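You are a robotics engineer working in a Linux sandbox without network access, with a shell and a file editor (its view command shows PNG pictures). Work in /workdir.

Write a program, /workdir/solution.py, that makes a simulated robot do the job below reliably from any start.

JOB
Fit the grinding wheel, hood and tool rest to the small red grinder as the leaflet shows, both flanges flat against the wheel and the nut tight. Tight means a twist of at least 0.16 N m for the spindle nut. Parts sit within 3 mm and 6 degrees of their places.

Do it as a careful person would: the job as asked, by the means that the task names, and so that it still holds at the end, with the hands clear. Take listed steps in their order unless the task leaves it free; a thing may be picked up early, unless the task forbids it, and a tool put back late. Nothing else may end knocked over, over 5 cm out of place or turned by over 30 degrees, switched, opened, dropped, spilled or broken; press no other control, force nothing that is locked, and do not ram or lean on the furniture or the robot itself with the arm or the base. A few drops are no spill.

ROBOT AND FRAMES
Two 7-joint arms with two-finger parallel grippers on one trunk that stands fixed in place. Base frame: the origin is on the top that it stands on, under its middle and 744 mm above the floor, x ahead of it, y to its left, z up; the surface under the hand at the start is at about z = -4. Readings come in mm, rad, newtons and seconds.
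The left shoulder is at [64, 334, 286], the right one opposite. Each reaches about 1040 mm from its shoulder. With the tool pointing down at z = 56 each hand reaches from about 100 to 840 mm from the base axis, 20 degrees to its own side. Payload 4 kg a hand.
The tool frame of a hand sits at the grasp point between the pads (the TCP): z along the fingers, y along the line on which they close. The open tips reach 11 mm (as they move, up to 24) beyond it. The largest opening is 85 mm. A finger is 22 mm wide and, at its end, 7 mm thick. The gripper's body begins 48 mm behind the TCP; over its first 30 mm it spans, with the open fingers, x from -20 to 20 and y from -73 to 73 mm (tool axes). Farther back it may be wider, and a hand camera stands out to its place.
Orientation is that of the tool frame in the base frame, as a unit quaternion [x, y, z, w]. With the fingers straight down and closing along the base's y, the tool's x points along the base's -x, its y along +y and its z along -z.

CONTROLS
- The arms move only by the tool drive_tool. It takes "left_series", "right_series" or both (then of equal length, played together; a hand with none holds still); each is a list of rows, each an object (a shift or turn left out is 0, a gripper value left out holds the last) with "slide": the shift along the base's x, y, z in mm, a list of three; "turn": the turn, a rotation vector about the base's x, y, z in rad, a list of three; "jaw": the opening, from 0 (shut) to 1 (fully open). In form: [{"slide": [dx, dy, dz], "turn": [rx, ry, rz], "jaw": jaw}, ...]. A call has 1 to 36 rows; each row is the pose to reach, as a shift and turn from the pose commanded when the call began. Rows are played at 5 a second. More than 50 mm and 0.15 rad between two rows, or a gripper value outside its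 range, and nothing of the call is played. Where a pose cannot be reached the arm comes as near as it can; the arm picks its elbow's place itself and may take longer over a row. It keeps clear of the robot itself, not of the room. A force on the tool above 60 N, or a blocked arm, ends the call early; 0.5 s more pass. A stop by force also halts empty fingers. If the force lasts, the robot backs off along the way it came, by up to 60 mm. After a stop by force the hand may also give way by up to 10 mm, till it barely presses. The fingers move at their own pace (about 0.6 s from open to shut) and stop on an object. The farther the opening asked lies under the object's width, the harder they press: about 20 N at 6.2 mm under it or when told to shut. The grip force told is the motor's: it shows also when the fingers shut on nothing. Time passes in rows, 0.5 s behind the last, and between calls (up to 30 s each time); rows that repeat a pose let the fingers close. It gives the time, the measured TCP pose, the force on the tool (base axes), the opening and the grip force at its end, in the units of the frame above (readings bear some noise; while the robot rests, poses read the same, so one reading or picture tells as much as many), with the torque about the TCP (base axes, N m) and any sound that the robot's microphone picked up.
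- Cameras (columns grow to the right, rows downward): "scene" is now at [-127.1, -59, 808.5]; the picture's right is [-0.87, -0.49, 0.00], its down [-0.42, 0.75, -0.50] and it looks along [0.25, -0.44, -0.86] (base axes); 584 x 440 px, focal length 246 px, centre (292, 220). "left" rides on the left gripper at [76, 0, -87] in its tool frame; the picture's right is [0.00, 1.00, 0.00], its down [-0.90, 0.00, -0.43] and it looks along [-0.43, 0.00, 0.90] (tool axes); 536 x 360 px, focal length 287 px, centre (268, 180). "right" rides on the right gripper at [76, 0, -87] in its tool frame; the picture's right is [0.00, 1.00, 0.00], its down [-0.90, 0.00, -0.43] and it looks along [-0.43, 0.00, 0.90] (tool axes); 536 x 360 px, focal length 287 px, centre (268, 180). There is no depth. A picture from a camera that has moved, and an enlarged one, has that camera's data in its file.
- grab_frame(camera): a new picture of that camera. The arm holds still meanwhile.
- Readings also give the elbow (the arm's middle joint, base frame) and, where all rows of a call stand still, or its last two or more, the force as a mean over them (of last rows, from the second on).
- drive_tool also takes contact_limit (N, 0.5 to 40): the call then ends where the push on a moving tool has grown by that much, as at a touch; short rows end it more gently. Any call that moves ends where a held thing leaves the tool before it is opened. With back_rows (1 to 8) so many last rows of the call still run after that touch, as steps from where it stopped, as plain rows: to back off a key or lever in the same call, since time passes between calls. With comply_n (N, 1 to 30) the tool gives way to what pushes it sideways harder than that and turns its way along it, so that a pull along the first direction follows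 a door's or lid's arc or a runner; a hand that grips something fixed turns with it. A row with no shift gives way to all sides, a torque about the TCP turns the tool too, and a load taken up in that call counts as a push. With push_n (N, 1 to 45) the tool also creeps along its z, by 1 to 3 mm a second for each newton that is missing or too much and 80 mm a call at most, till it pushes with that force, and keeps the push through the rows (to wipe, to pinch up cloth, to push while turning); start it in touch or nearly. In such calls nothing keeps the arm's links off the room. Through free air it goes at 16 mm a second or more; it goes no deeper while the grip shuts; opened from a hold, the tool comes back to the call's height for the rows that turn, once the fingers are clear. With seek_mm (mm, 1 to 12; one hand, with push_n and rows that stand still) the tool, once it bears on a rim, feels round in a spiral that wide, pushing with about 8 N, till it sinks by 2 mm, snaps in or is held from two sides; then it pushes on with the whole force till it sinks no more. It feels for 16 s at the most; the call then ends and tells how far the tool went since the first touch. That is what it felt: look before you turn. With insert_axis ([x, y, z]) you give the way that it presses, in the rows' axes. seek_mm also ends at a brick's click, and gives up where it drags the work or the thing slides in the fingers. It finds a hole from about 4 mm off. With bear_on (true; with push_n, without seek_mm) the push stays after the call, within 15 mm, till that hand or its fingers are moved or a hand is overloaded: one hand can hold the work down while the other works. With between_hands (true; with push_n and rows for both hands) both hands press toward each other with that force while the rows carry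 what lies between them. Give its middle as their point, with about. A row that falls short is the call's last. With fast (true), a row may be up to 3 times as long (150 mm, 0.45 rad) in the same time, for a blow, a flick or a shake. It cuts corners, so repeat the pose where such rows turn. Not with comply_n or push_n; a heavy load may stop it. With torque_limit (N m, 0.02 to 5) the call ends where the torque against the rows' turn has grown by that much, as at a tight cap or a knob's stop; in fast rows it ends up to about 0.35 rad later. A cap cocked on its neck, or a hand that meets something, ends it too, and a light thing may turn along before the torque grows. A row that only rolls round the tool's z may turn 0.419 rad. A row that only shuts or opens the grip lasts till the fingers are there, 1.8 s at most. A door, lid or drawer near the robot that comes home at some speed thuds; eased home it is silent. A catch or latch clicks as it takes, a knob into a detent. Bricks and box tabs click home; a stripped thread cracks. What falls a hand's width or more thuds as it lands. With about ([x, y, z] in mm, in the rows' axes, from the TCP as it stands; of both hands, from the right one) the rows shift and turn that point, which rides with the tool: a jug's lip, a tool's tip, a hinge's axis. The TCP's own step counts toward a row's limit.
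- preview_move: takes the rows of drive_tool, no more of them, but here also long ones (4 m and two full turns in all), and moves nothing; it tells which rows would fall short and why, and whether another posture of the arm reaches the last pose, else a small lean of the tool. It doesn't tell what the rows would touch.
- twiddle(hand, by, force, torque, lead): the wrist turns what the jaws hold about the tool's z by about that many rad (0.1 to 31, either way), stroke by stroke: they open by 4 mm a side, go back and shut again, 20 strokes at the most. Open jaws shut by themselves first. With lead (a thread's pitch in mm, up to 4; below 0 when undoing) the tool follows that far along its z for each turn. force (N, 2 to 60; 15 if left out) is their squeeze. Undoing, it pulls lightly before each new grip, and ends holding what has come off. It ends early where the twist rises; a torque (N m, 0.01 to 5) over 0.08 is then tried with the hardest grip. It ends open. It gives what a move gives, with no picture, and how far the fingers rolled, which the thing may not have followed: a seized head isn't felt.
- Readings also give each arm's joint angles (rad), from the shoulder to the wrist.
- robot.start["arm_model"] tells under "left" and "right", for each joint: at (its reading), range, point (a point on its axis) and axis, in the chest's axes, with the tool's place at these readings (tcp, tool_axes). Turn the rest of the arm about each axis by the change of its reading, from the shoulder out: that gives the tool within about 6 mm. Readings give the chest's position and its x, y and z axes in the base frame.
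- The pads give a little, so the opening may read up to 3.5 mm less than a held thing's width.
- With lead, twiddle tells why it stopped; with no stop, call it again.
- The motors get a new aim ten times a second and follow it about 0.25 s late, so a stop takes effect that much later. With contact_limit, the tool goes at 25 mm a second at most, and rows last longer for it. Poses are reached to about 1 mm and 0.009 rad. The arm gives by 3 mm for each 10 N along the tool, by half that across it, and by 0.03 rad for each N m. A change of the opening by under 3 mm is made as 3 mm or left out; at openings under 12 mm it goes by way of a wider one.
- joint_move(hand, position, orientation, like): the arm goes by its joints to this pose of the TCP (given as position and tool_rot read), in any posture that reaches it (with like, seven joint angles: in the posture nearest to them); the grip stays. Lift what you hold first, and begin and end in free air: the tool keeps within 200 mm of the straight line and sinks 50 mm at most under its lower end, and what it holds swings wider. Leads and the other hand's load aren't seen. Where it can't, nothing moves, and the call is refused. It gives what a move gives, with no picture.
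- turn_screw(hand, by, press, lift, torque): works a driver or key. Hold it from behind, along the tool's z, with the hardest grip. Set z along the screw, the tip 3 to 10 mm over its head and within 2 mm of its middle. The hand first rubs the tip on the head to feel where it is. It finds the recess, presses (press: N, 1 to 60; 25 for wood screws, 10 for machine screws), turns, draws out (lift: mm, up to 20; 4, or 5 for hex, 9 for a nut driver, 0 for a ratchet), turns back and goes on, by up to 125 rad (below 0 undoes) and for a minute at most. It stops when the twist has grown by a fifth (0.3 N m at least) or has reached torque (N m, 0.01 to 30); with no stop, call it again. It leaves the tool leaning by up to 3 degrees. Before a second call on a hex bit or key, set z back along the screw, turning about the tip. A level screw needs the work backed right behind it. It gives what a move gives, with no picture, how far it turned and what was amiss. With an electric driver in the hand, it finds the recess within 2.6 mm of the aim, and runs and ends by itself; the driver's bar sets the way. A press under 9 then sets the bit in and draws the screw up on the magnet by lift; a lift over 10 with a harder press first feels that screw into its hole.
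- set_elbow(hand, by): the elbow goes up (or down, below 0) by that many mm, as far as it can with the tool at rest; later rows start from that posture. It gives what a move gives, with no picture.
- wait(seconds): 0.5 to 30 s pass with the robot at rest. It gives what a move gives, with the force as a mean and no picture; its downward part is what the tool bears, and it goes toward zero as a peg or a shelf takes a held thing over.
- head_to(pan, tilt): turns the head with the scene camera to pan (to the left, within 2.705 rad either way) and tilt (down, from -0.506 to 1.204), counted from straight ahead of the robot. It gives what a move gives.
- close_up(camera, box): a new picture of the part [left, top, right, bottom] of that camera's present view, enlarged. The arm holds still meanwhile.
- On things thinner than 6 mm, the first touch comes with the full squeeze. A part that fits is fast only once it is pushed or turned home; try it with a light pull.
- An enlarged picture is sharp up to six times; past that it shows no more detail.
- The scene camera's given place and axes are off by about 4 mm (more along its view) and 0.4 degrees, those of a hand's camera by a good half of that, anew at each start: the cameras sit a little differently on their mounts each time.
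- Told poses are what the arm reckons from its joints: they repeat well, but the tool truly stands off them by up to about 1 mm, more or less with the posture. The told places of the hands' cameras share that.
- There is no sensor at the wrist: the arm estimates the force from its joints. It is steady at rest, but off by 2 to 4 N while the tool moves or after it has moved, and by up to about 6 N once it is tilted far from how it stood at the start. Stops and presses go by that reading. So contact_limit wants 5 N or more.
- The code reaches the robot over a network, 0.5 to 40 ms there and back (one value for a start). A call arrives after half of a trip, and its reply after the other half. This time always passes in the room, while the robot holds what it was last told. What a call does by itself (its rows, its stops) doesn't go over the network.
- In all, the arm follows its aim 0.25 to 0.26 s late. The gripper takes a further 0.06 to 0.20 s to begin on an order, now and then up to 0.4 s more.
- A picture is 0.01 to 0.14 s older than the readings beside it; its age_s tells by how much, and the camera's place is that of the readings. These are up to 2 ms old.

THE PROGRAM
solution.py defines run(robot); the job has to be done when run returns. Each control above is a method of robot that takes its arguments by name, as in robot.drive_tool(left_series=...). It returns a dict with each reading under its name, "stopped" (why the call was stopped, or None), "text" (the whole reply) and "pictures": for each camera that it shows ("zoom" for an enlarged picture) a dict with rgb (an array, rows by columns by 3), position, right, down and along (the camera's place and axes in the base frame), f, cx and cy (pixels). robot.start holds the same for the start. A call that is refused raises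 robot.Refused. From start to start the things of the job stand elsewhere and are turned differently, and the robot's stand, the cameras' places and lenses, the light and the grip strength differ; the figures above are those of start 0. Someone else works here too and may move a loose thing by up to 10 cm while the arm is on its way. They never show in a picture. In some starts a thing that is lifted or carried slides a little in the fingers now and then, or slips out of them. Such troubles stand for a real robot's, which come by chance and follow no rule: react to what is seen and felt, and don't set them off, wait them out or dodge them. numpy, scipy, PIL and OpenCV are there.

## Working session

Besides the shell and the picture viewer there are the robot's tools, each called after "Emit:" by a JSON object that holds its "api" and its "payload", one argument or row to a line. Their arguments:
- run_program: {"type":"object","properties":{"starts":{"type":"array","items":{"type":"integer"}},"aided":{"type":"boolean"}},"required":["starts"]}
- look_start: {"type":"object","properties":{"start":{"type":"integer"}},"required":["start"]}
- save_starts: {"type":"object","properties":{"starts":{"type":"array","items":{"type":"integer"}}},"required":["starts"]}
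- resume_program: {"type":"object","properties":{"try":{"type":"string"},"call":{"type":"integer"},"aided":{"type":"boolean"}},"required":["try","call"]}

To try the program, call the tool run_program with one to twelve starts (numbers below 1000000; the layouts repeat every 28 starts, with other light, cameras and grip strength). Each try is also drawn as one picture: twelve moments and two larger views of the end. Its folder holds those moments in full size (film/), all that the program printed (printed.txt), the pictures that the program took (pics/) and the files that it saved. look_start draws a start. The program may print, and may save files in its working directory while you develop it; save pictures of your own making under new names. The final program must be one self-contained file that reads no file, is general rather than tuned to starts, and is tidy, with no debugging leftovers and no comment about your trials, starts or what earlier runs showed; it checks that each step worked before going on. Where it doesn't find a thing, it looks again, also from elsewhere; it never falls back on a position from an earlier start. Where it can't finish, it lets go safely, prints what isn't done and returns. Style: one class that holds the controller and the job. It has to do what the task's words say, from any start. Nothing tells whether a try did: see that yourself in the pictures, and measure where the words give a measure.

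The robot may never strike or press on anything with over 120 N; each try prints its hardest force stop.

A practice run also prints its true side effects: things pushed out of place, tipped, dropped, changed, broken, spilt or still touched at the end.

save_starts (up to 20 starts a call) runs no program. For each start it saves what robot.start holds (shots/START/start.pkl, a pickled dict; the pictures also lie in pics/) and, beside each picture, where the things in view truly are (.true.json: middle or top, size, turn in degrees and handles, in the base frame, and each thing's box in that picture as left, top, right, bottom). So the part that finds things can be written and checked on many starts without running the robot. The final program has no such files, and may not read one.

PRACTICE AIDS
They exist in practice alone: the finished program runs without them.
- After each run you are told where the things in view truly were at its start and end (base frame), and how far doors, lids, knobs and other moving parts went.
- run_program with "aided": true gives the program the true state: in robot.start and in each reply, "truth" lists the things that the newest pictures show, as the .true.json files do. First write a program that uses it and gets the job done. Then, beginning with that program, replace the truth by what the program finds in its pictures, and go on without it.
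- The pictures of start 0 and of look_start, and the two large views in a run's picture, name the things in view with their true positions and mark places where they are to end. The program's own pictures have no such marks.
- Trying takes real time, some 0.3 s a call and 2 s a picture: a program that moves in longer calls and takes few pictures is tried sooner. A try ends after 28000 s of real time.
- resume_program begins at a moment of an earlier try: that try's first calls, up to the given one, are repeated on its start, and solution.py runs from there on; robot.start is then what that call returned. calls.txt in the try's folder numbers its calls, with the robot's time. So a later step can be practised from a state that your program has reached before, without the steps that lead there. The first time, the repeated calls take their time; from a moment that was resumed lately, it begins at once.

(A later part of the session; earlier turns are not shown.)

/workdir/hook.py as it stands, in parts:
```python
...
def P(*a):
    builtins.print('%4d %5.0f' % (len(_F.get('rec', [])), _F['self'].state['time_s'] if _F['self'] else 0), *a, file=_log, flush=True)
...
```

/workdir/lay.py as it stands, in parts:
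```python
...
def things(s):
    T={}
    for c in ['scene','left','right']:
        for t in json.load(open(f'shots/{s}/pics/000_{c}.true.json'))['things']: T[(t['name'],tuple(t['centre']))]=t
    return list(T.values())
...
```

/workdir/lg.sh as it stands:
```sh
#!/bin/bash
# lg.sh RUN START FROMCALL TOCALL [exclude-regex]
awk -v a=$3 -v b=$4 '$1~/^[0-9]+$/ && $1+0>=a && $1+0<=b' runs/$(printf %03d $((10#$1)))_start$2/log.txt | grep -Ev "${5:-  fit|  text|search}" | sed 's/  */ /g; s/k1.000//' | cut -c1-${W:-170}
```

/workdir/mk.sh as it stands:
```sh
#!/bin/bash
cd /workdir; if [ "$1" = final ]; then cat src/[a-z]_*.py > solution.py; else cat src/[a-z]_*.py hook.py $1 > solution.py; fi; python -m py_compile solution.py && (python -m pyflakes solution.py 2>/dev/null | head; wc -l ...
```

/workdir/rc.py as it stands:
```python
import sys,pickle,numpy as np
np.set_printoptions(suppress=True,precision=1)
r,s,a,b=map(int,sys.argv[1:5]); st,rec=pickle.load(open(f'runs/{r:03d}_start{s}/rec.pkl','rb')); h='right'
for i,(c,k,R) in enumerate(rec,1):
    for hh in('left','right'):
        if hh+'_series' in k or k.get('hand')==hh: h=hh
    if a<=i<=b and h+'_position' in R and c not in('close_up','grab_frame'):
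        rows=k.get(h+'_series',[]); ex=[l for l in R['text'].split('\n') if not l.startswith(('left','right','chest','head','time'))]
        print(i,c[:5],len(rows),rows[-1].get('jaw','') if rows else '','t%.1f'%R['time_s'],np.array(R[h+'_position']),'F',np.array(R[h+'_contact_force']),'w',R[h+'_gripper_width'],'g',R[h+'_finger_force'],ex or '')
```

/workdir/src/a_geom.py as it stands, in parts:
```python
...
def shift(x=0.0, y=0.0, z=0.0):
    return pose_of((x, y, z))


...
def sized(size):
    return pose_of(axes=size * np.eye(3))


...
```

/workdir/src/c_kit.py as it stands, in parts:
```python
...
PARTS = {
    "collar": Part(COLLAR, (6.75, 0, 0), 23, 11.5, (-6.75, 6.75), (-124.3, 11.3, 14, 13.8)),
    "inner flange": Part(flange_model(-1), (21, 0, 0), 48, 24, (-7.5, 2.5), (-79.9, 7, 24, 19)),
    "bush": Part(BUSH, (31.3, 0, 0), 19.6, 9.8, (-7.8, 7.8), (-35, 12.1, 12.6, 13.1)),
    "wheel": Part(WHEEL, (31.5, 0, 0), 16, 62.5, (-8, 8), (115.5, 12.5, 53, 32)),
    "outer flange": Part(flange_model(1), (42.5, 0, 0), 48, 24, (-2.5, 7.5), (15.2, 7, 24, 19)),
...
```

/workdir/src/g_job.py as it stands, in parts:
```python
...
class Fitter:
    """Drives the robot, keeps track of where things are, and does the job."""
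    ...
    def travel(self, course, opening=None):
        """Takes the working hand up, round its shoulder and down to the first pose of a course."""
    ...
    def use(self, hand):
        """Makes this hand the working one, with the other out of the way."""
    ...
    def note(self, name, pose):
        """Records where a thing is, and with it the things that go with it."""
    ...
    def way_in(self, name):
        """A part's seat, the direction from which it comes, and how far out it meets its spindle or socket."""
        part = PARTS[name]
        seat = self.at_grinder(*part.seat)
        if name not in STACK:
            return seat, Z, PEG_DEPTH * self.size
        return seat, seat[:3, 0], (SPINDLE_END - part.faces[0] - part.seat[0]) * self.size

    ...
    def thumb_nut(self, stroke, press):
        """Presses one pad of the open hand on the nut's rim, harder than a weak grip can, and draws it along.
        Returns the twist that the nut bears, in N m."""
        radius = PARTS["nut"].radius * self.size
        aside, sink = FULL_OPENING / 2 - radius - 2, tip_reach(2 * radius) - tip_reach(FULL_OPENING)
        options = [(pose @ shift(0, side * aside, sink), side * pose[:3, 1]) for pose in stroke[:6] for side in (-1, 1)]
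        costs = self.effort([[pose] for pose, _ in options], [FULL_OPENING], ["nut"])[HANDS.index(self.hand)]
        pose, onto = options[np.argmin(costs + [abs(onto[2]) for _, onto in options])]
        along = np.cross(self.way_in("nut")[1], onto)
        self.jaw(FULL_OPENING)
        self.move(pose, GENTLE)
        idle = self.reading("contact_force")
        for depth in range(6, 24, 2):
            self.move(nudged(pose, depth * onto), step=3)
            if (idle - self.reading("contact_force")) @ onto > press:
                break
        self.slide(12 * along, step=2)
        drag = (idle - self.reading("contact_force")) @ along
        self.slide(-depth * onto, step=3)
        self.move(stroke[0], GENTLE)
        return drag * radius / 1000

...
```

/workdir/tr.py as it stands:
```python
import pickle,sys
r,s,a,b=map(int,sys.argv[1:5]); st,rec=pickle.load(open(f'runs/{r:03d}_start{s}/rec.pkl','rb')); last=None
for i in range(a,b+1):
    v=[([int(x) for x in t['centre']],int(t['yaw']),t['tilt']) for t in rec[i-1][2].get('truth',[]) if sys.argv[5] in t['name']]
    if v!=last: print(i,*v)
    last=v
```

```bash
cd /workdir && cat > tmp/bushout.py <<'EOF'

_fp2 = Fitter.fit_part
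def _fp3(self, name):
    if name == 'bush' and not _F.get('staged'):
        _F['staged'] = 1
        self.bush_outside = lambda: False
        _fp2(self, 'wheel'); del self.bush_outside
        look = self.aim[self.hand].copy(), self.hand
        old = PARTS['bush']; PARTS['bush'] = old._replace(seat=(49 + 7 * np.random.rand(), 0, 0))
        w = self.things['wheel']; self.things['w2'] = w; self.things['wheel'] = (w[0], shift(z=-500) @ w[1])
        _fp2(self, 'bush')
        PARTS['bush'] = old; self.things['wheel'] = self.things.pop('w2')
        self.note('bush', self.way_in('bush')[0] @ sized(self.size))
        self.use(look[1]); self.travel([look[0]], 85)
        P('STAGED')
        return
    return _fp2(self, name)
Fitter.fit_part = _fp3
EOF
sed -i 's/self.slide(12 \* along, step=2)/self.slide(15 * along, step=2)/' src/g_job.py; ./mk.sh tmp/bushout.py
```

```text
1915 solution.py
```

Emit:
{"api": "run_program", "payload": {
  "starts": [92,76,77,60],
  "aided": true
}}

```text
start 92: the program ran to its end; ended at 194 s after 140 calls; force stops 0; side effects: none; picture: runs/054_start92/film.png
truly, at the start (base frame, mm): spacer collar middle [278.0, -172.0, 12.0], turned -20.0 degrees; wheel flange middle [264.0, -210.0, 24.0], turned 160.0 degrees; reducing bush middle [248.0, -253.0, 10.0], turned -20.0 degrees; grinding wheel middle [199.0, -390.0, 61.0], turned -20.0 degrees; wheel flange middle [231.0, -301.0, 24.0], turned -20.0 degrees; tool rest middle [282.0, 304.0, 30.0], turned 147.0 degrees; wheel hood middle [256.0, 396.0, 61.0], turned -131.0 degrees; spindle nut middle [217.0, -340.0, 17.0], turned -20.0 degrees; leaflet middle [520.0, 21.0, 121.0], turned -87.0 degrees; peg holder middle [267.0, 317.0, 8.0], turned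 -131.0 degrees; wheel rack middle [237.0, -285.0, 7.0], turned -110.0 degrees
truly, at the end (base frame, mm): spacer collar middle [219.0, 28.0, 88.0], turned -5.0 degrees; wheel flange middle [218.0, 17.0, 88.0], turned 175.0 degrees; grinding wheel middle [199.0, -390.0, 61.0], turned -20.0 degrees; wheel flange middle [231.0, -301.0, 24.0], turned -20.0 degrees; tool rest middle [282.0, 304.0, 30.0], turned 147.0 degrees; wheel hood middle [256.0, 396.0, 61.0], turned -131.0 degrees; spindle nut middle [217.0, -340.0, 17.0], turned -20.0 degrees; leaflet middle [520.0, 21.0, 121.0], turned -87.0 degrees; peg holder middle [267.0, 317.0, 8.0], turned -131.0 degrees; wheel rack middle [237.0, -285.0, 7.0], turned -110.0 degrees
        ~~~~~~^^^^^^^^^^^^^^^^^^^^^
AttributeError: Can't get local object '_fp3.<locals>.<lambda>'

start 76: the program ran to its end; ended at 197 s after 141 calls; force stops 0; side effects: none; picture: runs/054_start76/film.png
truly, at the start (base frame, mm): spacer collar middle [555.0, -459.0, 14.0], turned 46.0 degrees; wheel flange middle [584.0, -488.0, 26.0], turned -134.0 degrees; reducing bush middle [616.0, -519.0, 12.0], turned 46.0 degrees; grinding wheel middle [719.0, -619.0, 62.0], turned 46.0 degrees; wheel flange middle [652.0, -554.0, 26.0], turned 46.0 degrees; tool rest middle [369.0, -161.0, 22.0], turned -83.0 degrees; wheel hood middle [129.0, -163.0, 62.0], turned -35.0 degrees; spindle nut middle [681.0, -583.0, 19.0], turned 46.0 degrees; burnt clutch shoe middle [252.0, 70.0, 3.0], turned -45.0 degrees; peg holder middle [205.0, -145.0, 10.0], turned -35.0 degrees; relined clutch shoe middle [140.0, -21.0, 3.0], turned -56.0 degrees; burnt clutch shoe middle [207.0, 128.0, 10.0], turned 38.0 degrees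; relined clutch shoe middle [93.0, 38.0, 3.0], turned -47.0 degrees
truly, at the end (base frame, mm): spacer collar middle [488.0, -397.0, 89.0], turned 38.0 degrees; wheel flange middle [495.0, -406.0, 89.0], turned -142.0 degrees; reducing bush middle [616.0, -519.0, 12.0], turned 46.0 degrees; grinding wheel middle [719.0, -619.0, 62.0], turned 46.0 degrees; wheel flange middle [652.0, -554.0, 26.0], turned 46.0 degrees; tool rest middle [369.0, -161.0, 22.0], turned -83.0 degrees; wheel hood middle [129.0, -163.0, 62.0], turned -35.0 degrees; wheel rack middle [640.0, -543.0, 9.0], turned -44.0 degrees; leaflet middle [771.0, -284.0, 118.0], turned -39.0 degrees; peg holder middle [205.0, -145.0, 10.0], turned -35.0 degrees
        ~~~~~~^^^^^^^^^^^^^^^^^^^^^
AttributeError: Can't get local object '_fp3.<locals>.<lambda>'

start 77: the program ran to its end; ended at 210 s after 140 calls; force stops 0; side effects: none; picture: runs/054_start77/film.png
truly, at the start (base frame, mm): spacer collar middle [125.0, 1.0, 12.0], turned 27.0 degrees; wheel flange middle [144.0, -36.0, 24.0], turned -153.0 degrees; reducing bush middle [165.0, -77.0, 10.0], turned 27.0 degrees; grinding wheel middle [231.0, -207.0, 61.0], turned 27.0 degrees; wheel flange middle [188.0, -123.0, 24.0], turned 27.0 degrees; tool rest middle [368.0, 430.0, 20.0], turned -74.0 degrees; wheel hood middle [160.0, 532.0, 61.0], turned -71.0 degrees; spindle nut middle [207.0, -160.0, 17.0], turned 27.0 degrees; leaflet middle [604.0, 111.0, 130.0], turned -96.0 degrees; peg holder middle [234.0, 501.0, 8.0], turned -71.0 degrees; relined clutch shoe middle [281.0, 668.0, 1.0], turned -96.0 degrees; burnt clutch shoe middle [425.0, 660.0, 1.0], turned 95.0 degrees; relined clutch shoe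 middle [284.0, 743.0, 1.0], turned -87.0 degrees; burnt clutch shoe middle [429.0, 738.0, 1.0], turned -92.0 degrees; wheel rack middle [180.0, -108.0, 7.0], turned -63.0 degrees
truly, at the end (base frame, mm): spacer collar middle [299.0, 154.0, 88.0], turned -2.0 degrees; wheel flange middle [298.0, 142.0, 88.0], turned 177.0 degrees; reducing bush middle [165.0, -77.0, 10.0], turned 27.0 degrees; grinding wheel middle [231.0, -207.0, 61.0], turned 27.0 degrees; wheel flange middle [188.0, -123.0, 24.0], turned 27.0 degrees; tool rest middle [368.0, 430.0, 20.0], turned -74.0 degrees; wheel hood middle [160.0, 532.0, 61.0], turned -71.0 degrees; spindle nut middle [207.0, -160.0, 17.0], turned 27.0 degrees; leaflet middle [604.0, 111.0, 130.0], turned -96.0 degrees; wheel rack middle [180.0, -108.0, 7.0], turned -63.0 degrees; peg holder middle [234.0, 501.0, 8.0], turned -71.0 degrees
        ~~~~~~^^^^^^^^^^^^^^^^^^^^^
AttributeError: Can't get local object '_fp3.<locals>.<lambda>'

start 60: the program ran to its end; ended at 191 s after 141 calls; force stops 0; side effects: none; picture: runs/054_start60/film.png
truly, at the start (base frame, mm): spacer collar middle [168.0, 2.0, 22.0], turned 28.0 degrees; wheel flange middle [189.0, -37.0, 34.0], turned -152.0 degrees; reducing bush middle [212.0, -80.0, 20.0], turned 28.0 degrees; grinding wheel middle [284.0, -215.0, 74.0], turned 28.0 degrees; wheel flange middle [237.0, -127.0, 34.0], turned 28.0 degrees; tool rest middle [310.0, 497.0, 30.0], turned -51.0 degrees; wheel hood middle [359.0, 450.0, 74.0], turned -89.0 degrees; spindle nut middle [258.0, -165.0, 27.0], turned 28.0 degrees; leaflet middle [527.0, 67.0, 142.0], turned -81.0 degrees; peg holder middle [423.0, 394.0, 17.0], turned -89.0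 degrees; wheel rack middle [229.0, -111.0, 16.0], turned -62.0 degrees; burnt clutch shoe middle [385.0, 661.0, 10.0], turned -82.0 degrees
truly, at the end (base frame, mm): spacer collar middle [288.0, 141.0, 102.0], turned 1.0 degrees; wheel flange middle [288.0, 129.0, 102.0], turned -179.0 degrees; reducing bush middle [212.0, -80.0, 20.0], turned 28.0 degrees; grinding wheel middle [284.0, -215.0, 74.0], turned 28.0 degrees; wheel flange middle [237.0, -127.0, 34.0], turned 28.0 degrees; tool rest middle [310.0, 497.0, 30.0], turned -51.0 degrees; wheel hood middle [359.0, 450.0, 74.0], turned -89.0 degrees; spindle nut middle [258.0, -165.0, 27.0], turned 28.0 degrees; leaflet middle [527.0, 67.0, 142.0], turned -81.0 degrees; wheel rack middle [229.0, -111.0, 16.0], turned -62.0 degrees; peg holder middle [423.0, 394.0, 17.0], turned -89.0 degrees
        ~~~~~~^^^^^^^^^^^^^^^^^^^^^
AttributeError: Can't get local object '_fp3.<locals>.<lambda>'
```

```bash
cd /workdir && python - <<'EOF'
s=open('tmp/bushout.py').read()
s=s.replace("self.bush_outside = lambda: False","bo = Fitter.bush_outside; Fitter.bush_outside = lambda s: False").replace("del self.bush_outside","Fitter.bush_outside = bo")
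open('tmp/bushout.py','w').write(s)
EOF
./mk.sh tmp/bushout.py
```

```text
1915 solution.py
```

Emit:
{"api": "run_program", "payload": {
  "starts": [92,76,77],
  "aided": true
}}

```text
start 92: the program ran to its end; ended at 1143 s after 766 calls; force stops 0; side effects: none; picture: runs/055_start92/film.png
truly, at the start (base frame, mm): spacer collar middle [278.0, -172.0, 12.0], turned -20.0 degrees; wheel flange middle [264.0, -210.0, 24.0], turned 160.0 degrees; reducing bush middle [248.0, -253.0, 10.0], turned -20.0 degrees; grinding wheel middle [199.0, -390.0, 61.0], turned -20.0 degrees; wheel flange middle [231.0, -301.0, 24.0], turned -20.0 degrees; tool rest middle [282.0, 304.0, 30.0], turned 147.0 degrees; wheel hood middle [256.0, 396.0, 61.0], turned -131.0 degrees; spindle nut middle [217.0, -340.0, 17.0], turned -20.0 degrees; leaflet middle [520.0, 21.0, 121.0], turned -87.0 degrees; peg holder middle [267.0, 317.0, 8.0], turned -131.0 degrees; wheel rack middle [237.0, -285.0, 7.0], turned -110.0 degrees
truly, at the end (base frame, mm): spacer collar middle [218.0, 28.0, 88.0], turned -5.0 degrees; grinding wheel middle [216.0, 4.0, 87.0], turned -5.0 degrees; tool rest middle [138.0, 11.0, 64.0], turned -95.0 degrees; wheel hood middle [236.0, 3.0, 95.0], turned -95.0 degrees; spindle nut middle [214.0, -20.0, 88.0], turned 175.0 degrees; leaflet middle [520.0, 21.0, 121.0], turned -87.0 degrees; wheel rack middle [236.0, -285.0, 7.0], turned -110.0 degrees; peg holder middle [267.0, 317.0, 8.0], turned -131.0 degrees
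the bush has come out of the wheel
the fingers missed the bush
the wheel is not where it should be

start 76: the program ran to its end; ended at 885 s after 623 calls; force stops 0; side effects: none; picture: runs/055_start76/film.png
truly, at the start (base frame, mm): spacer collar middle [555.0, -459.0, 14.0], turned 46.0 degrees; wheel flange middle [584.0, -488.0, 26.0], turned -134.0 degrees; reducing bush middle [616.0, -519.0, 12.0], turned 46.0 degrees; grinding wheel middle [719.0, -619.0, 62.0], turned 46.0 degrees; wheel flange middle [652.0, -554.0, 26.0], turned 46.0 degrees; tool rest middle [369.0, -161.0, 22.0], turned -83.0 degrees; wheel hood middle [129.0, -163.0, 62.0], turned -35.0 degrees; spindle nut middle [681.0, -583.0, 19.0], turned 46.0 degrees; burnt clutch shoe middle [252.0, 70.0, 3.0], turned -45.0 degrees; peg holder middle [205.0, -145.0, 10.0], turned -35.0 degrees; relined clutch shoe middle [140.0, -21.0, 3.0], turned -56.0 degrees; burnt clutch shoe middle [207.0, 128.0, 10.0], turned 38.0 degrees; relined clutch shoe middle [93.0, 38.0, 3.0], turned -47.0 degrees
truly, at the end (base frame, mm): spacer collar middle [488.0, -397.0, 89.0], turned 38.0 degrees; wheel flange middle [495.0, -406.0, 89.0], turned -142.0 degrees; reducing bush middle [503.0, -416.0, 88.0], turned 38.0 degrees; grinding wheel middle [503.0, -416.0, 88.0], turned 38.0 degrees; wheel flange middle [511.0, -426.0, 89.0], turned 38.0 degrees; tool rest middle [442.0, -465.0, 65.0], turned -52.0 degrees; wheel hood middle [519.0, -404.0, 95.0], turned -52.0 degrees; spindle nut middle [518.0, -435.0, 89.0], turned -142.0 degrees; wheel rack middle [641.0, -542.0, 9.0], turned -44.0 degrees; leaflet middle [771.0, -284.0, 118.0], turned -39.0 degrees
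the bush has come out of the wheel

start 77: the program ran to its end; ended at 1150 s after 734 calls; force stops 0; side effects: none; picture: runs/055_start77/film.png
truly, at the start (base frame, mm): spacer collar middle [125.0, 1.0, 12.0], turned 27.0 degrees; wheel flange middle [144.0, -36.0, 24.0], turned -153.0 degrees; reducing bush middle [165.0, -77.0, 10.0], turned 27.0 degrees; grinding wheel middle [231.0, -207.0, 61.0], turned 27.0 degrees; wheel flange middle [188.0, -123.0, 24.0], turned 27.0 degrees; tool rest middle [368.0, 430.0, 20.0], turned -74.0 degrees; wheel hood middle [160.0, 532.0, 61.0], turned -71.0 degrees; spindle nut middle [207.0, -160.0, 17.0], turned 27.0 degrees; leaflet middle [604.0, 111.0, 130.0], turned -96.0 degrees; peg holder middle [234.0, 501.0, 8.0], turned -71.0 degrees; relined clutch shoe middle [281.0, 668.0, 1.0], turned -96.0 degrees; burnt clutch shoe middle [425.0, 660.0, 1.0], turned 95.0 degrees; relined clutch shoe middle [284.0, 743.0, 1.0], turned -87.0 degrees; burnt clutch shoe middle [429.0, 738.0, 1.0], turned -92.0 degrees; wheel rack middle [180.0, -108.0, 7.0], turned -63.0 degrees
truly, at the end (base frame, mm): spacer collar middle [299.0, 154.0, 88.0], turned -3.0 degrees; grinding wheel middle [298.0, 129.0, 88.0], turned -3.0 degrees; wheel flange middle [297.0, 117.0, 88.0], turned -3.0 degrees; tool rest middle [218.0, 133.0, 64.0], turned -92.0 degrees; wheel hood middle [318.0, 128.0, 95.0], turned -92.0 degrees; spindle nut middle [297.0, 105.0, 89.0], turned 178.0 degrees; leaflet middle [604.0, 111.0, 130.0], turned -96.0 degrees; wheel rack middle [180.0, -108.0, 7.0], turned -63.0 degrees; peg holder middle [233.0, 501.0, 8.0], turned -71.0 degrees
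the bush has come out of the wheel
the tool rest has slipped
the tool rest has slipped
the tool rest is the wrong way round in the fingers
```

```bash
cd /workdir && grep -h THUMB runs/055*/log.txt | cut -c1-230; for s in 92 76 77; do n=$(grep STAGED runs/055_start$s/log.txt | awk '{print $1}'); echo == $s; W=150 ./lg.sh 55 $s $n $((n+190)) "  text|search|travel|jm|fit.*(sight|held)|held" | grep -E "close_|second|PLAN|!!|OFF (bush|wheel)" | head -$((s==92?26:5)); done
```

```text
 562   800 THUMB 0.26 press 27 [ 1 -3  2][-1 -2 -2][ 0  5 -2][-1  8 -3][-2 10 -3][-4 14 -3][-3 17 -4][-4 20 -4][-5 24 -5][-6 27 -6][ 2 24 14][-2 -2 -1][ 2 -4  1]
 569   823 THUMB 0.31 press 27 [1 0 0][ 1 -1 -1][ 2 10  0][ 3 12  0][ 2 16 -1][ 2 20 -2][ 2 24 -3][ 2 26 -2][ 3 30 -2][ 8 31 17][ 0  0 -1][ 1 -1  0]
 622   950 THUMB 0.22 press 27 [ 0 -2 -1][ 0 -1  1][ 0 -8  1][  0 -11   1][  1 -15   2][  0 -19   3][  0 -23   3][  0 -27   4][  0 -30   5][ -2 -25 -12][ 2 -1  0][2 0 1]
 659   996 THUMB 0.20 press 30 [ 1 -1 -1][1 1 0][-1 -6  3][  0 -10   4][  0 -14   5][ -1 -18   5][ -1 -22   6][ -1 -25   7][ -1 -29   7][ -2 -28 -12][2 1 0][ 0 -2 -1]
 698  1044 THUMB 0.27 press 33 [ 0 -1  0][ 1 -1  0][-1 -6  2][  0 -10   3][  0 -14   4][ -1 -18   2][ -2 -21   2][ -1 -25   3][ -1 -29   3][ -2 -33   4][ -2 -37   4][ -3 -35 -16][0 1 0][ 0 -1  1]
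== 92
 204 288 OFF wheel 0.8 0.004 [ 0.3 0.7 -0. ]
 205 288 fit 54 close_bush share 0.69 193 [214.3 -14.7 85.2] y-93.2 t6.1 k0.965 f1113 res 0.95 ERR [-0.7 -0.7 -2.8] true [215.0, -14.0, 88.0] yaw 175.
 211 293 fit 55 close_bush share 0.79 192 [216.8 -13.6 88.8] y85.6 t16.0 k0.965 f947 res 0.99 ERR [1.8 0.4 0.8] true [215.0, -14.0, 88.0] yaw 175.0 ti
 212 293 fit 56 close_bush share 0.47 193 [117.5 -14.8 9.8] y-3.5 t55.2 k0.965 f1423 res 0.69 ERR [-97.5 -0.8 -78.2] true [215.0, -14.0, 88.0] yaw 175
 213 293 fit 57 close_bush share 0.52 193 [161.5 -10.7 29.1] y-4.0 t44.2 k0.965 f1433 res 0.71 ERR [-53.5 3.3 -58.9] true [215.0, -14.0, 88.0] yaw 175
 214 293 fit 58 close_bush share 0.52 193 [224.2 -9.3 -0.8] y-97.3 t15.0 k0.965 f1239 res 0.05 ERR [ 9.2 4.7 -88.8] true [215.0, -14.0, 88.0] yaw 175.
 220 304 fit 59 close_bush share 0.78 194 [215.5 -13.4 89.3] y84.6 t14.8 k0.965 f1191 res 0.96 ERR [0.5 0.6 1.3] true [215.0, -14.0, 88.0] yaw 175.0 t
 220 304 fit 60 second_look_bush share 0.74 348 [215.5 -13.4 87.7] y-94.9 t13.0 k0.965 f1191 min 0.95 ERR [ 0.5 0.6 -0.3] true [215.0, -14.0, 88.0] ya
 260 382 PLAN bush left final w19 c0.3 tips [ 6. 0. -8.] z [ 0. -0. -1.] x [1. 0. 0.] tilts 0 0
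 276 411 !! take the fingers missed the bush 
 285 426 fit 67 close_bush share 0.07 131 [113.6 -80.1 11.9] y-0.1 t0.0 k0.965 f1340 res 0.01 ERR [ 49.6 -37.1 10.9] true [64.0, -43.0, 1.0] yaw 41.0 
 286 426 fit 68 close_bush share 0.84 190 [ 64.2 -41.9 2.7] y-49.6 t0.0 k0.965 f1358 res 1.00 ERR [0.2 1.1 1.7] true [64.0, -43.0, 1.0] yaw 41.0 tilt 
 293 444 fit 69 close_bush share 0.89 192 [ 63.8 -41.8 3.2] y-49.3 t21.1 k0.965 f1214 res 0.96 ERR [-0.2 1.2 2.2] true [64.0, -43.0, 1.0] yaw 41.0 til
 293 444 fit 70 second_look_bush share 0.64 383 [ 63.8 -41.8 3.1] y130.5 t4.4 k0.965 f1214 min 0.98 ERR [-0.2 1.2 2.1] true [64.0, -43.0, 1.0] yaw 41.
 293 444 PLAN bush left final w19 c1.5 tips [ 7.8 0. -2.9] z [-0.4 -0. -0.9] x [ 0.9 0. -0.4] tilts 24 23
 318 485 OFF bush 0.4 0.007 [ 0.3 -0.2 0.2]
 318 485 PLAN wheel right final w15 c0.0 tips [ 0. 0. 28.9] z [ 0. -0. -1.] x [0. 1. 0.] tilts 0 0
 329 506 !! sight the wheel is not where it should be 
 338 515 fit 76 close_wheel share 0.85 222 [ 42.6 160.7 55.1] y179.7 t10.1 k0.965 f653 res 0.95 ERR [-0.4 0.7 3.1] true [43.0, 160.0, 52.0] yaw 90.0 t
 341 523 !! call joint_move was refused: it found no way there; nothing moved 
 347 529 fit 77 close_wheel share 0.72 223 [ 42.8 159.9 52.9] y-0.3 t6.9 k0.965 f665 res 0.99 ERR [-0.2 -0.1 0.9] true [43.0, 160.0, 52.0] yaw 90.0 ti
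 348 529 fit 78 close_wheel share 0.32 224 [140.9 165.9 47.7] y-129.8 t84.4 k0.965 f742 res 0.33 ERR [97.9 5.9 -4.3] true [43.0, 160.0, 52.0] yaw 90.0
 349 529 fit 79 close_wheel share 0.36 225 [215.2 -8.8 -15.5] y76.4 t8.3 k0.965 f956 res 0.37 ERR [ 172.2 -168.8 -67.5] true [43.0, 160.0, 52.0] yaw 9
 350 529 fit 80 close_wheel share 0.46 224 [145.8 10.7 59.4] y-99.6 t15.4 k0.965 f759 res 0.42 ERR [ 102.8 -149.3 7.4] true [43.0, 160.0, 52.0] yaw 90
 351 529 fit 81 close_wheel share 0.74 225 [182.1 157.2 56.8] y174.1 t50.6 k0.965 f794 res 0.54 ERR [139.1 -2.8 4.8] true [43.0, 160.0, 52.0] yaw 90.0
 352 529 fit 82 close_wheel share 0.48 225 [160.8 7. 53. ] y84.9 t17.3 k0.965 f853 res 0.35 ERR [ 117.8 -153. 1. ] true [43.0, 160.0, 52.0] yaw 90.0 t
== 76
 201 274 OFF wheel 0.8 0.005 [ 0.2 0.7 -0.1]
 202 274 fit 59 close_bush share 0.45 192 [ 507.6 -436.8 63. ] y-46.7 t14.7 k0.953 f1110 res 0.96 ERR [ -4.4 -8.8 -25. ] true [512.0, -428.0, 88.0] ya
 208 278 fit 60 close_bush share 0.86 193 [ 513.6 -426.9 89.7] y128.2 t11.3 k0.953 f943 res 0.98 ERR [1.6 1.1 1.7] true [512.0, -428.0, 88.0] yaw 38.0
 209 278 fit 61 close_bush share 0.64 194 [ 538.4 -431.9 -0.3] y-44.5 t7.0 k0.953 f1210 res 0.09 ERR [ 26.4 -3.9 -88.3] true [512.0, -428.0, 88.0] yaw
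 210 278 fit 62 close_bush share 0.69 193 [ 502. -435.2 51.9] y127.5 t11.3 k0.953 f1433 res 0.27 ERR [-10. -7.2 -36.1] true [512.0, -428.0, 88.0] yaw 
== 77
 195 278 OFF wheel 0.9 0.014 [ 0.8 -0.5 -0.1]
 196 278 fit 47 close_bush share 0.76 192 [296.2 109.4 87. ] y89.9 t1.5 k0.974 f1098 res 0.97 ERR [-0.8 0.4 -1. ] true [297.0, 109.0, 88.0] yaw -2.0 t
 202 282 fit 48 close_bush share 0.82 192 [297.5 109.9 89.2] y87.3 t11.6 k0.974 f921 res 0.99 ERR [0.5 0.9 1.2] true [297.0, 109.0, 88.0] yaw -2.0 til
 203 282 fit 49 close_bush share 0.52 193 [179.9 115.7 -4.6] y0.8 t51.6 k0.974 f1433 res 0.74 ERR [-117.1 6.7 -92.6] true [297.0, 109.0, 88.0] yaw -2.
 204 282 fit 50 close_bush share 0.46 193 [187.9 116.7 1.9] y0.4 t51.6 k0.974 f1433 res 0.71 ERR [-109.1 7.7 -86.1] true [297.0, 109.0, 88.0] yaw -2.0
```

```bash
cd /workdir && python tr.py 55 92 228 300 'reducing bush' | head -40 | tr '\n' ';'; echo; python tr.py 55 92 250 340 'grinding wheel' | tr '\n' ';'; echo; python rc.py 55 92 234 242;  python rc.py 55 92 254 261
```

```text
228 ([215, -14, 88], 175, 88);230 ([215, -14, 88], 174, 88);231 ([212, -51, 88], 174, 88);232 ([212, -51, 134], 174, 88);234 ([118, -91, 133], -93, 91);235 ([115, -93, 133], -90, 91);236 ([115, -93, 31], -90, 91);237 ([115, -92, 1], -90, 91);239 ([115, -94, 1], -90, 90);273 ([114, -92, 1], -91, 90);274 ([64, -43, 1], 41, 90);
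250 ([216, 4, 84], -5, 90);251 ([210, -51, 85], -5, 90);252 ([210, -51, 235], -5, 90);254 ([229, 46, 236], 41, 90);255 ([42, 136, 236], 90, 90);256 ([42, 135, 79], 90, 90);257 ([42, 135, 52], 90, 90);259 ([43, 155, 52], 90, 90);260 ([43, 160, 52], 90, 90);
234 drive 36  t328.5 [124.4 -90.4 149.3] F [-1.1 -0.3  0.3] w 18.3 g 22.9 
235 drive 1  t329.3 [121.2 -93.  149.1] F [ 0.4 -0.1  0.7] w 18.3 g 23.5 
236 drive 8  t331.4 [121.7 -92.5  46.6] F [-1.3  0.9  0.8] w 18.3 g 23.5 
237 drive 16  t335.3 [121.6 -92.   17.2] F [-1.2  0.   1.2] w 18.3 g 23.2 ["stopped in row 16 (right hand): the force on the tool changed by as much as was asked; the commanded pose now lies on the row's line, as far along as the tool got"]
238 drive 1  t336.0 [121.6 -92.   17.2] F [-0.9 -0.1  0.9] w 18.3 g 22.4 
239 drive 1 0.33294117647058824 t337.0 [121.6 -92.   17.1] F [-1.1 -0.1  0.6] w 28.8 g 0.0 
240 drive 5  t338.5 [131.1 -92.5  62. ] F [-1.4  0.9 -0.2] w 28.4 g 0.0 
241 drive 1  t339.4 [130.8 -92.6  61.6] F [-1.2  1.  -0.3] w 28.4 g 0.0 
242 set_e 0  t340.3 [130.8 -92.6  61.7] F [-1.5  1.1 -0.3] w 28.4 g 0.1 
254 drive 36  t367.1 [230.9  46.8 291.5] F [-0.7  0.  -4.3] w 15.5 g 22.4 
255 drive 20  t371.6 [ 42.4 137.4 291.3] F [-0.5  0.7 -3.2] w 15.5 g 22.9 
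256 drive 12  t374.6 [ 42.4 136.5 135.1] F [-0.7 -0.1 -3.9] w 15.5 g 22.6 
257 drive 16  t378.6 [ 42.8 136.8 107.4] F [-1.   0.7 -2.5] w 15.5 g 22.5 ["stopped in row 16 (right hand): the force on the tool changed by as much as was asked; the commanded pose now lies on the row's line, as far along as the tool got"]
258 drive 1  t379.3 [ 42.8 136.9 107.4] F [-1.   0.7 -2.3] w 15.5 g 23.3 
259 drive 1 0.3 t380.4 [ 42.8 137.  107.5] F [-0.5  0.5  0.4] w 25.2 g 0.0 
260 drive 5  t382.0 [ 43.1 137.3 152.7] F [-0.5  0.6 -1.2] w 25.2 g 0.0 
261 drive 1  t383.5 [ 43.1 137.2 152.5] F [-0.2  0.4 -1.5] w 25.2 g 0.0 
```

```bash
cd /workdir && awk 'length>120' src/*.py; ./mk.sh final; cp solution.py old/solution_056.py; sed -n 1,40p solution.py; grep -n "  # \|^ *# [^-]" solution.py | cut -c1-150; grep -n "print(\|open(" solution.py
```

```text
1766 solution.py
"""Fits the grinding wheel, the hood and the tool rest to the small grinder.

Things are found by laying edge models of them over the hand cameras' pictures.
Lengths are in mm and angles in rad. A pose is a 4 x 4 matrix; that of a part of
the kit also carries the kit's size, which is measured on the grinder.
"""
import collections
import contextlib
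import functools
import itertools

import cv2
import numpy as np
from scipy.spatial.transform import Rotation

X, Y, Z = np.eye(3)
COMPASS = np.array([(np.cos(angle), np.sin(angle), 0) for angle in np.arange(16) * np.pi / 8])
HANDS = ("right", "left")


# ---------------------------------------------------------------- poses

def unit(v):
    return v / np.maximum(np.linalg.norm(v, axis=-1, keepdims=True), 1e-12)


def wrap(angle):
    return (angle + np.pi) % (2 * np.pi) - np.pi


def circle(middle, radius):
    return middle + radius * COMPASS


def pose_of(place=(0, 0, 0), axes=np.eye(3)):
    pose = np.eye(4)
    pose[:3, :3], pose[:3, 3] = axes, place
    return pose


97:# A model is made of pieces: "edge" rows are points with their tangents, "flank" rows lie on
98:# a surface round the x axis, "paint" rows are points whose colour differs from the bench's by
99:# one of the tints, a "solid" is a convex body that hides things and stands in the way, and
100:# "corner" rows bound the solids.
213:# The grinder's frame has its origin in the spindle's shoulder, x out along the spindle and z up.
214:# Every part's frame lies parallel to it once the part is fitted.
302:# A part: its model, where it sits on the grinder, how wide it is between the fingers, and for those
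303:# that go on the spindle their radius, their faces and their pocket (middle, half length, half width, top).
721:# A pinch is the pose of the finger tips, with z back along the fingers, the width between them and a cost.
784:    if name == "hood":  # its shell would hide the peg from a camera on that side
846:MISHAPS = (Trouble, ValueError)  # the latter comes from pictures that nothing can be made of
869:    # ------------------------------------------------------------ moving
962:            self.call("set_elbow", hand=self.hand, by=400)  # an elbow left to one side winds the shoulder up
1007:    # ------------------------------------------------------------ keeping clear
1060:    # ------------------------------------------------------------ looking
1221:        if name == "tool rest" and upright(best[2]):  # it cannot stand with a slight lean
1331:    # ------------------------------------------------------------ planning
1408:    # ------------------------------------------------------------ taking and leaving a part
1493:    # ------------------------------------------------------------ fitting a part
1622:    # ------------------------------------------------------------ tightening the nut
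1690:    # ------------------------------------------------------------ the whole job
1759:            self.fit_part("hood")  # it sits loose, and may have been touched since
867:            self.note_open([self.shoulder[hand], self.aim[hand][:3, 3], -200 * X])
1009:    def note_open(self, points, margin=110):
1169:        self.note_open(carry(pose, model["edge"][:, :3]), 110 if upright(pose) and name not in STACK else 15)
1263:            self.note_open(carry(pose, [(-130, 0, 0), (130, 0, 0)]))
1328:                print(trouble)
1483:                print(trouble)
1687:            print("the nut turns no farther, but its twist reads low")
1728:            print("the bush has come out of the wheel")
1746:                print(trouble)
1761:            print(f"{trouble}; not fitted: {', '.join(left) or 'nothing'}")
```

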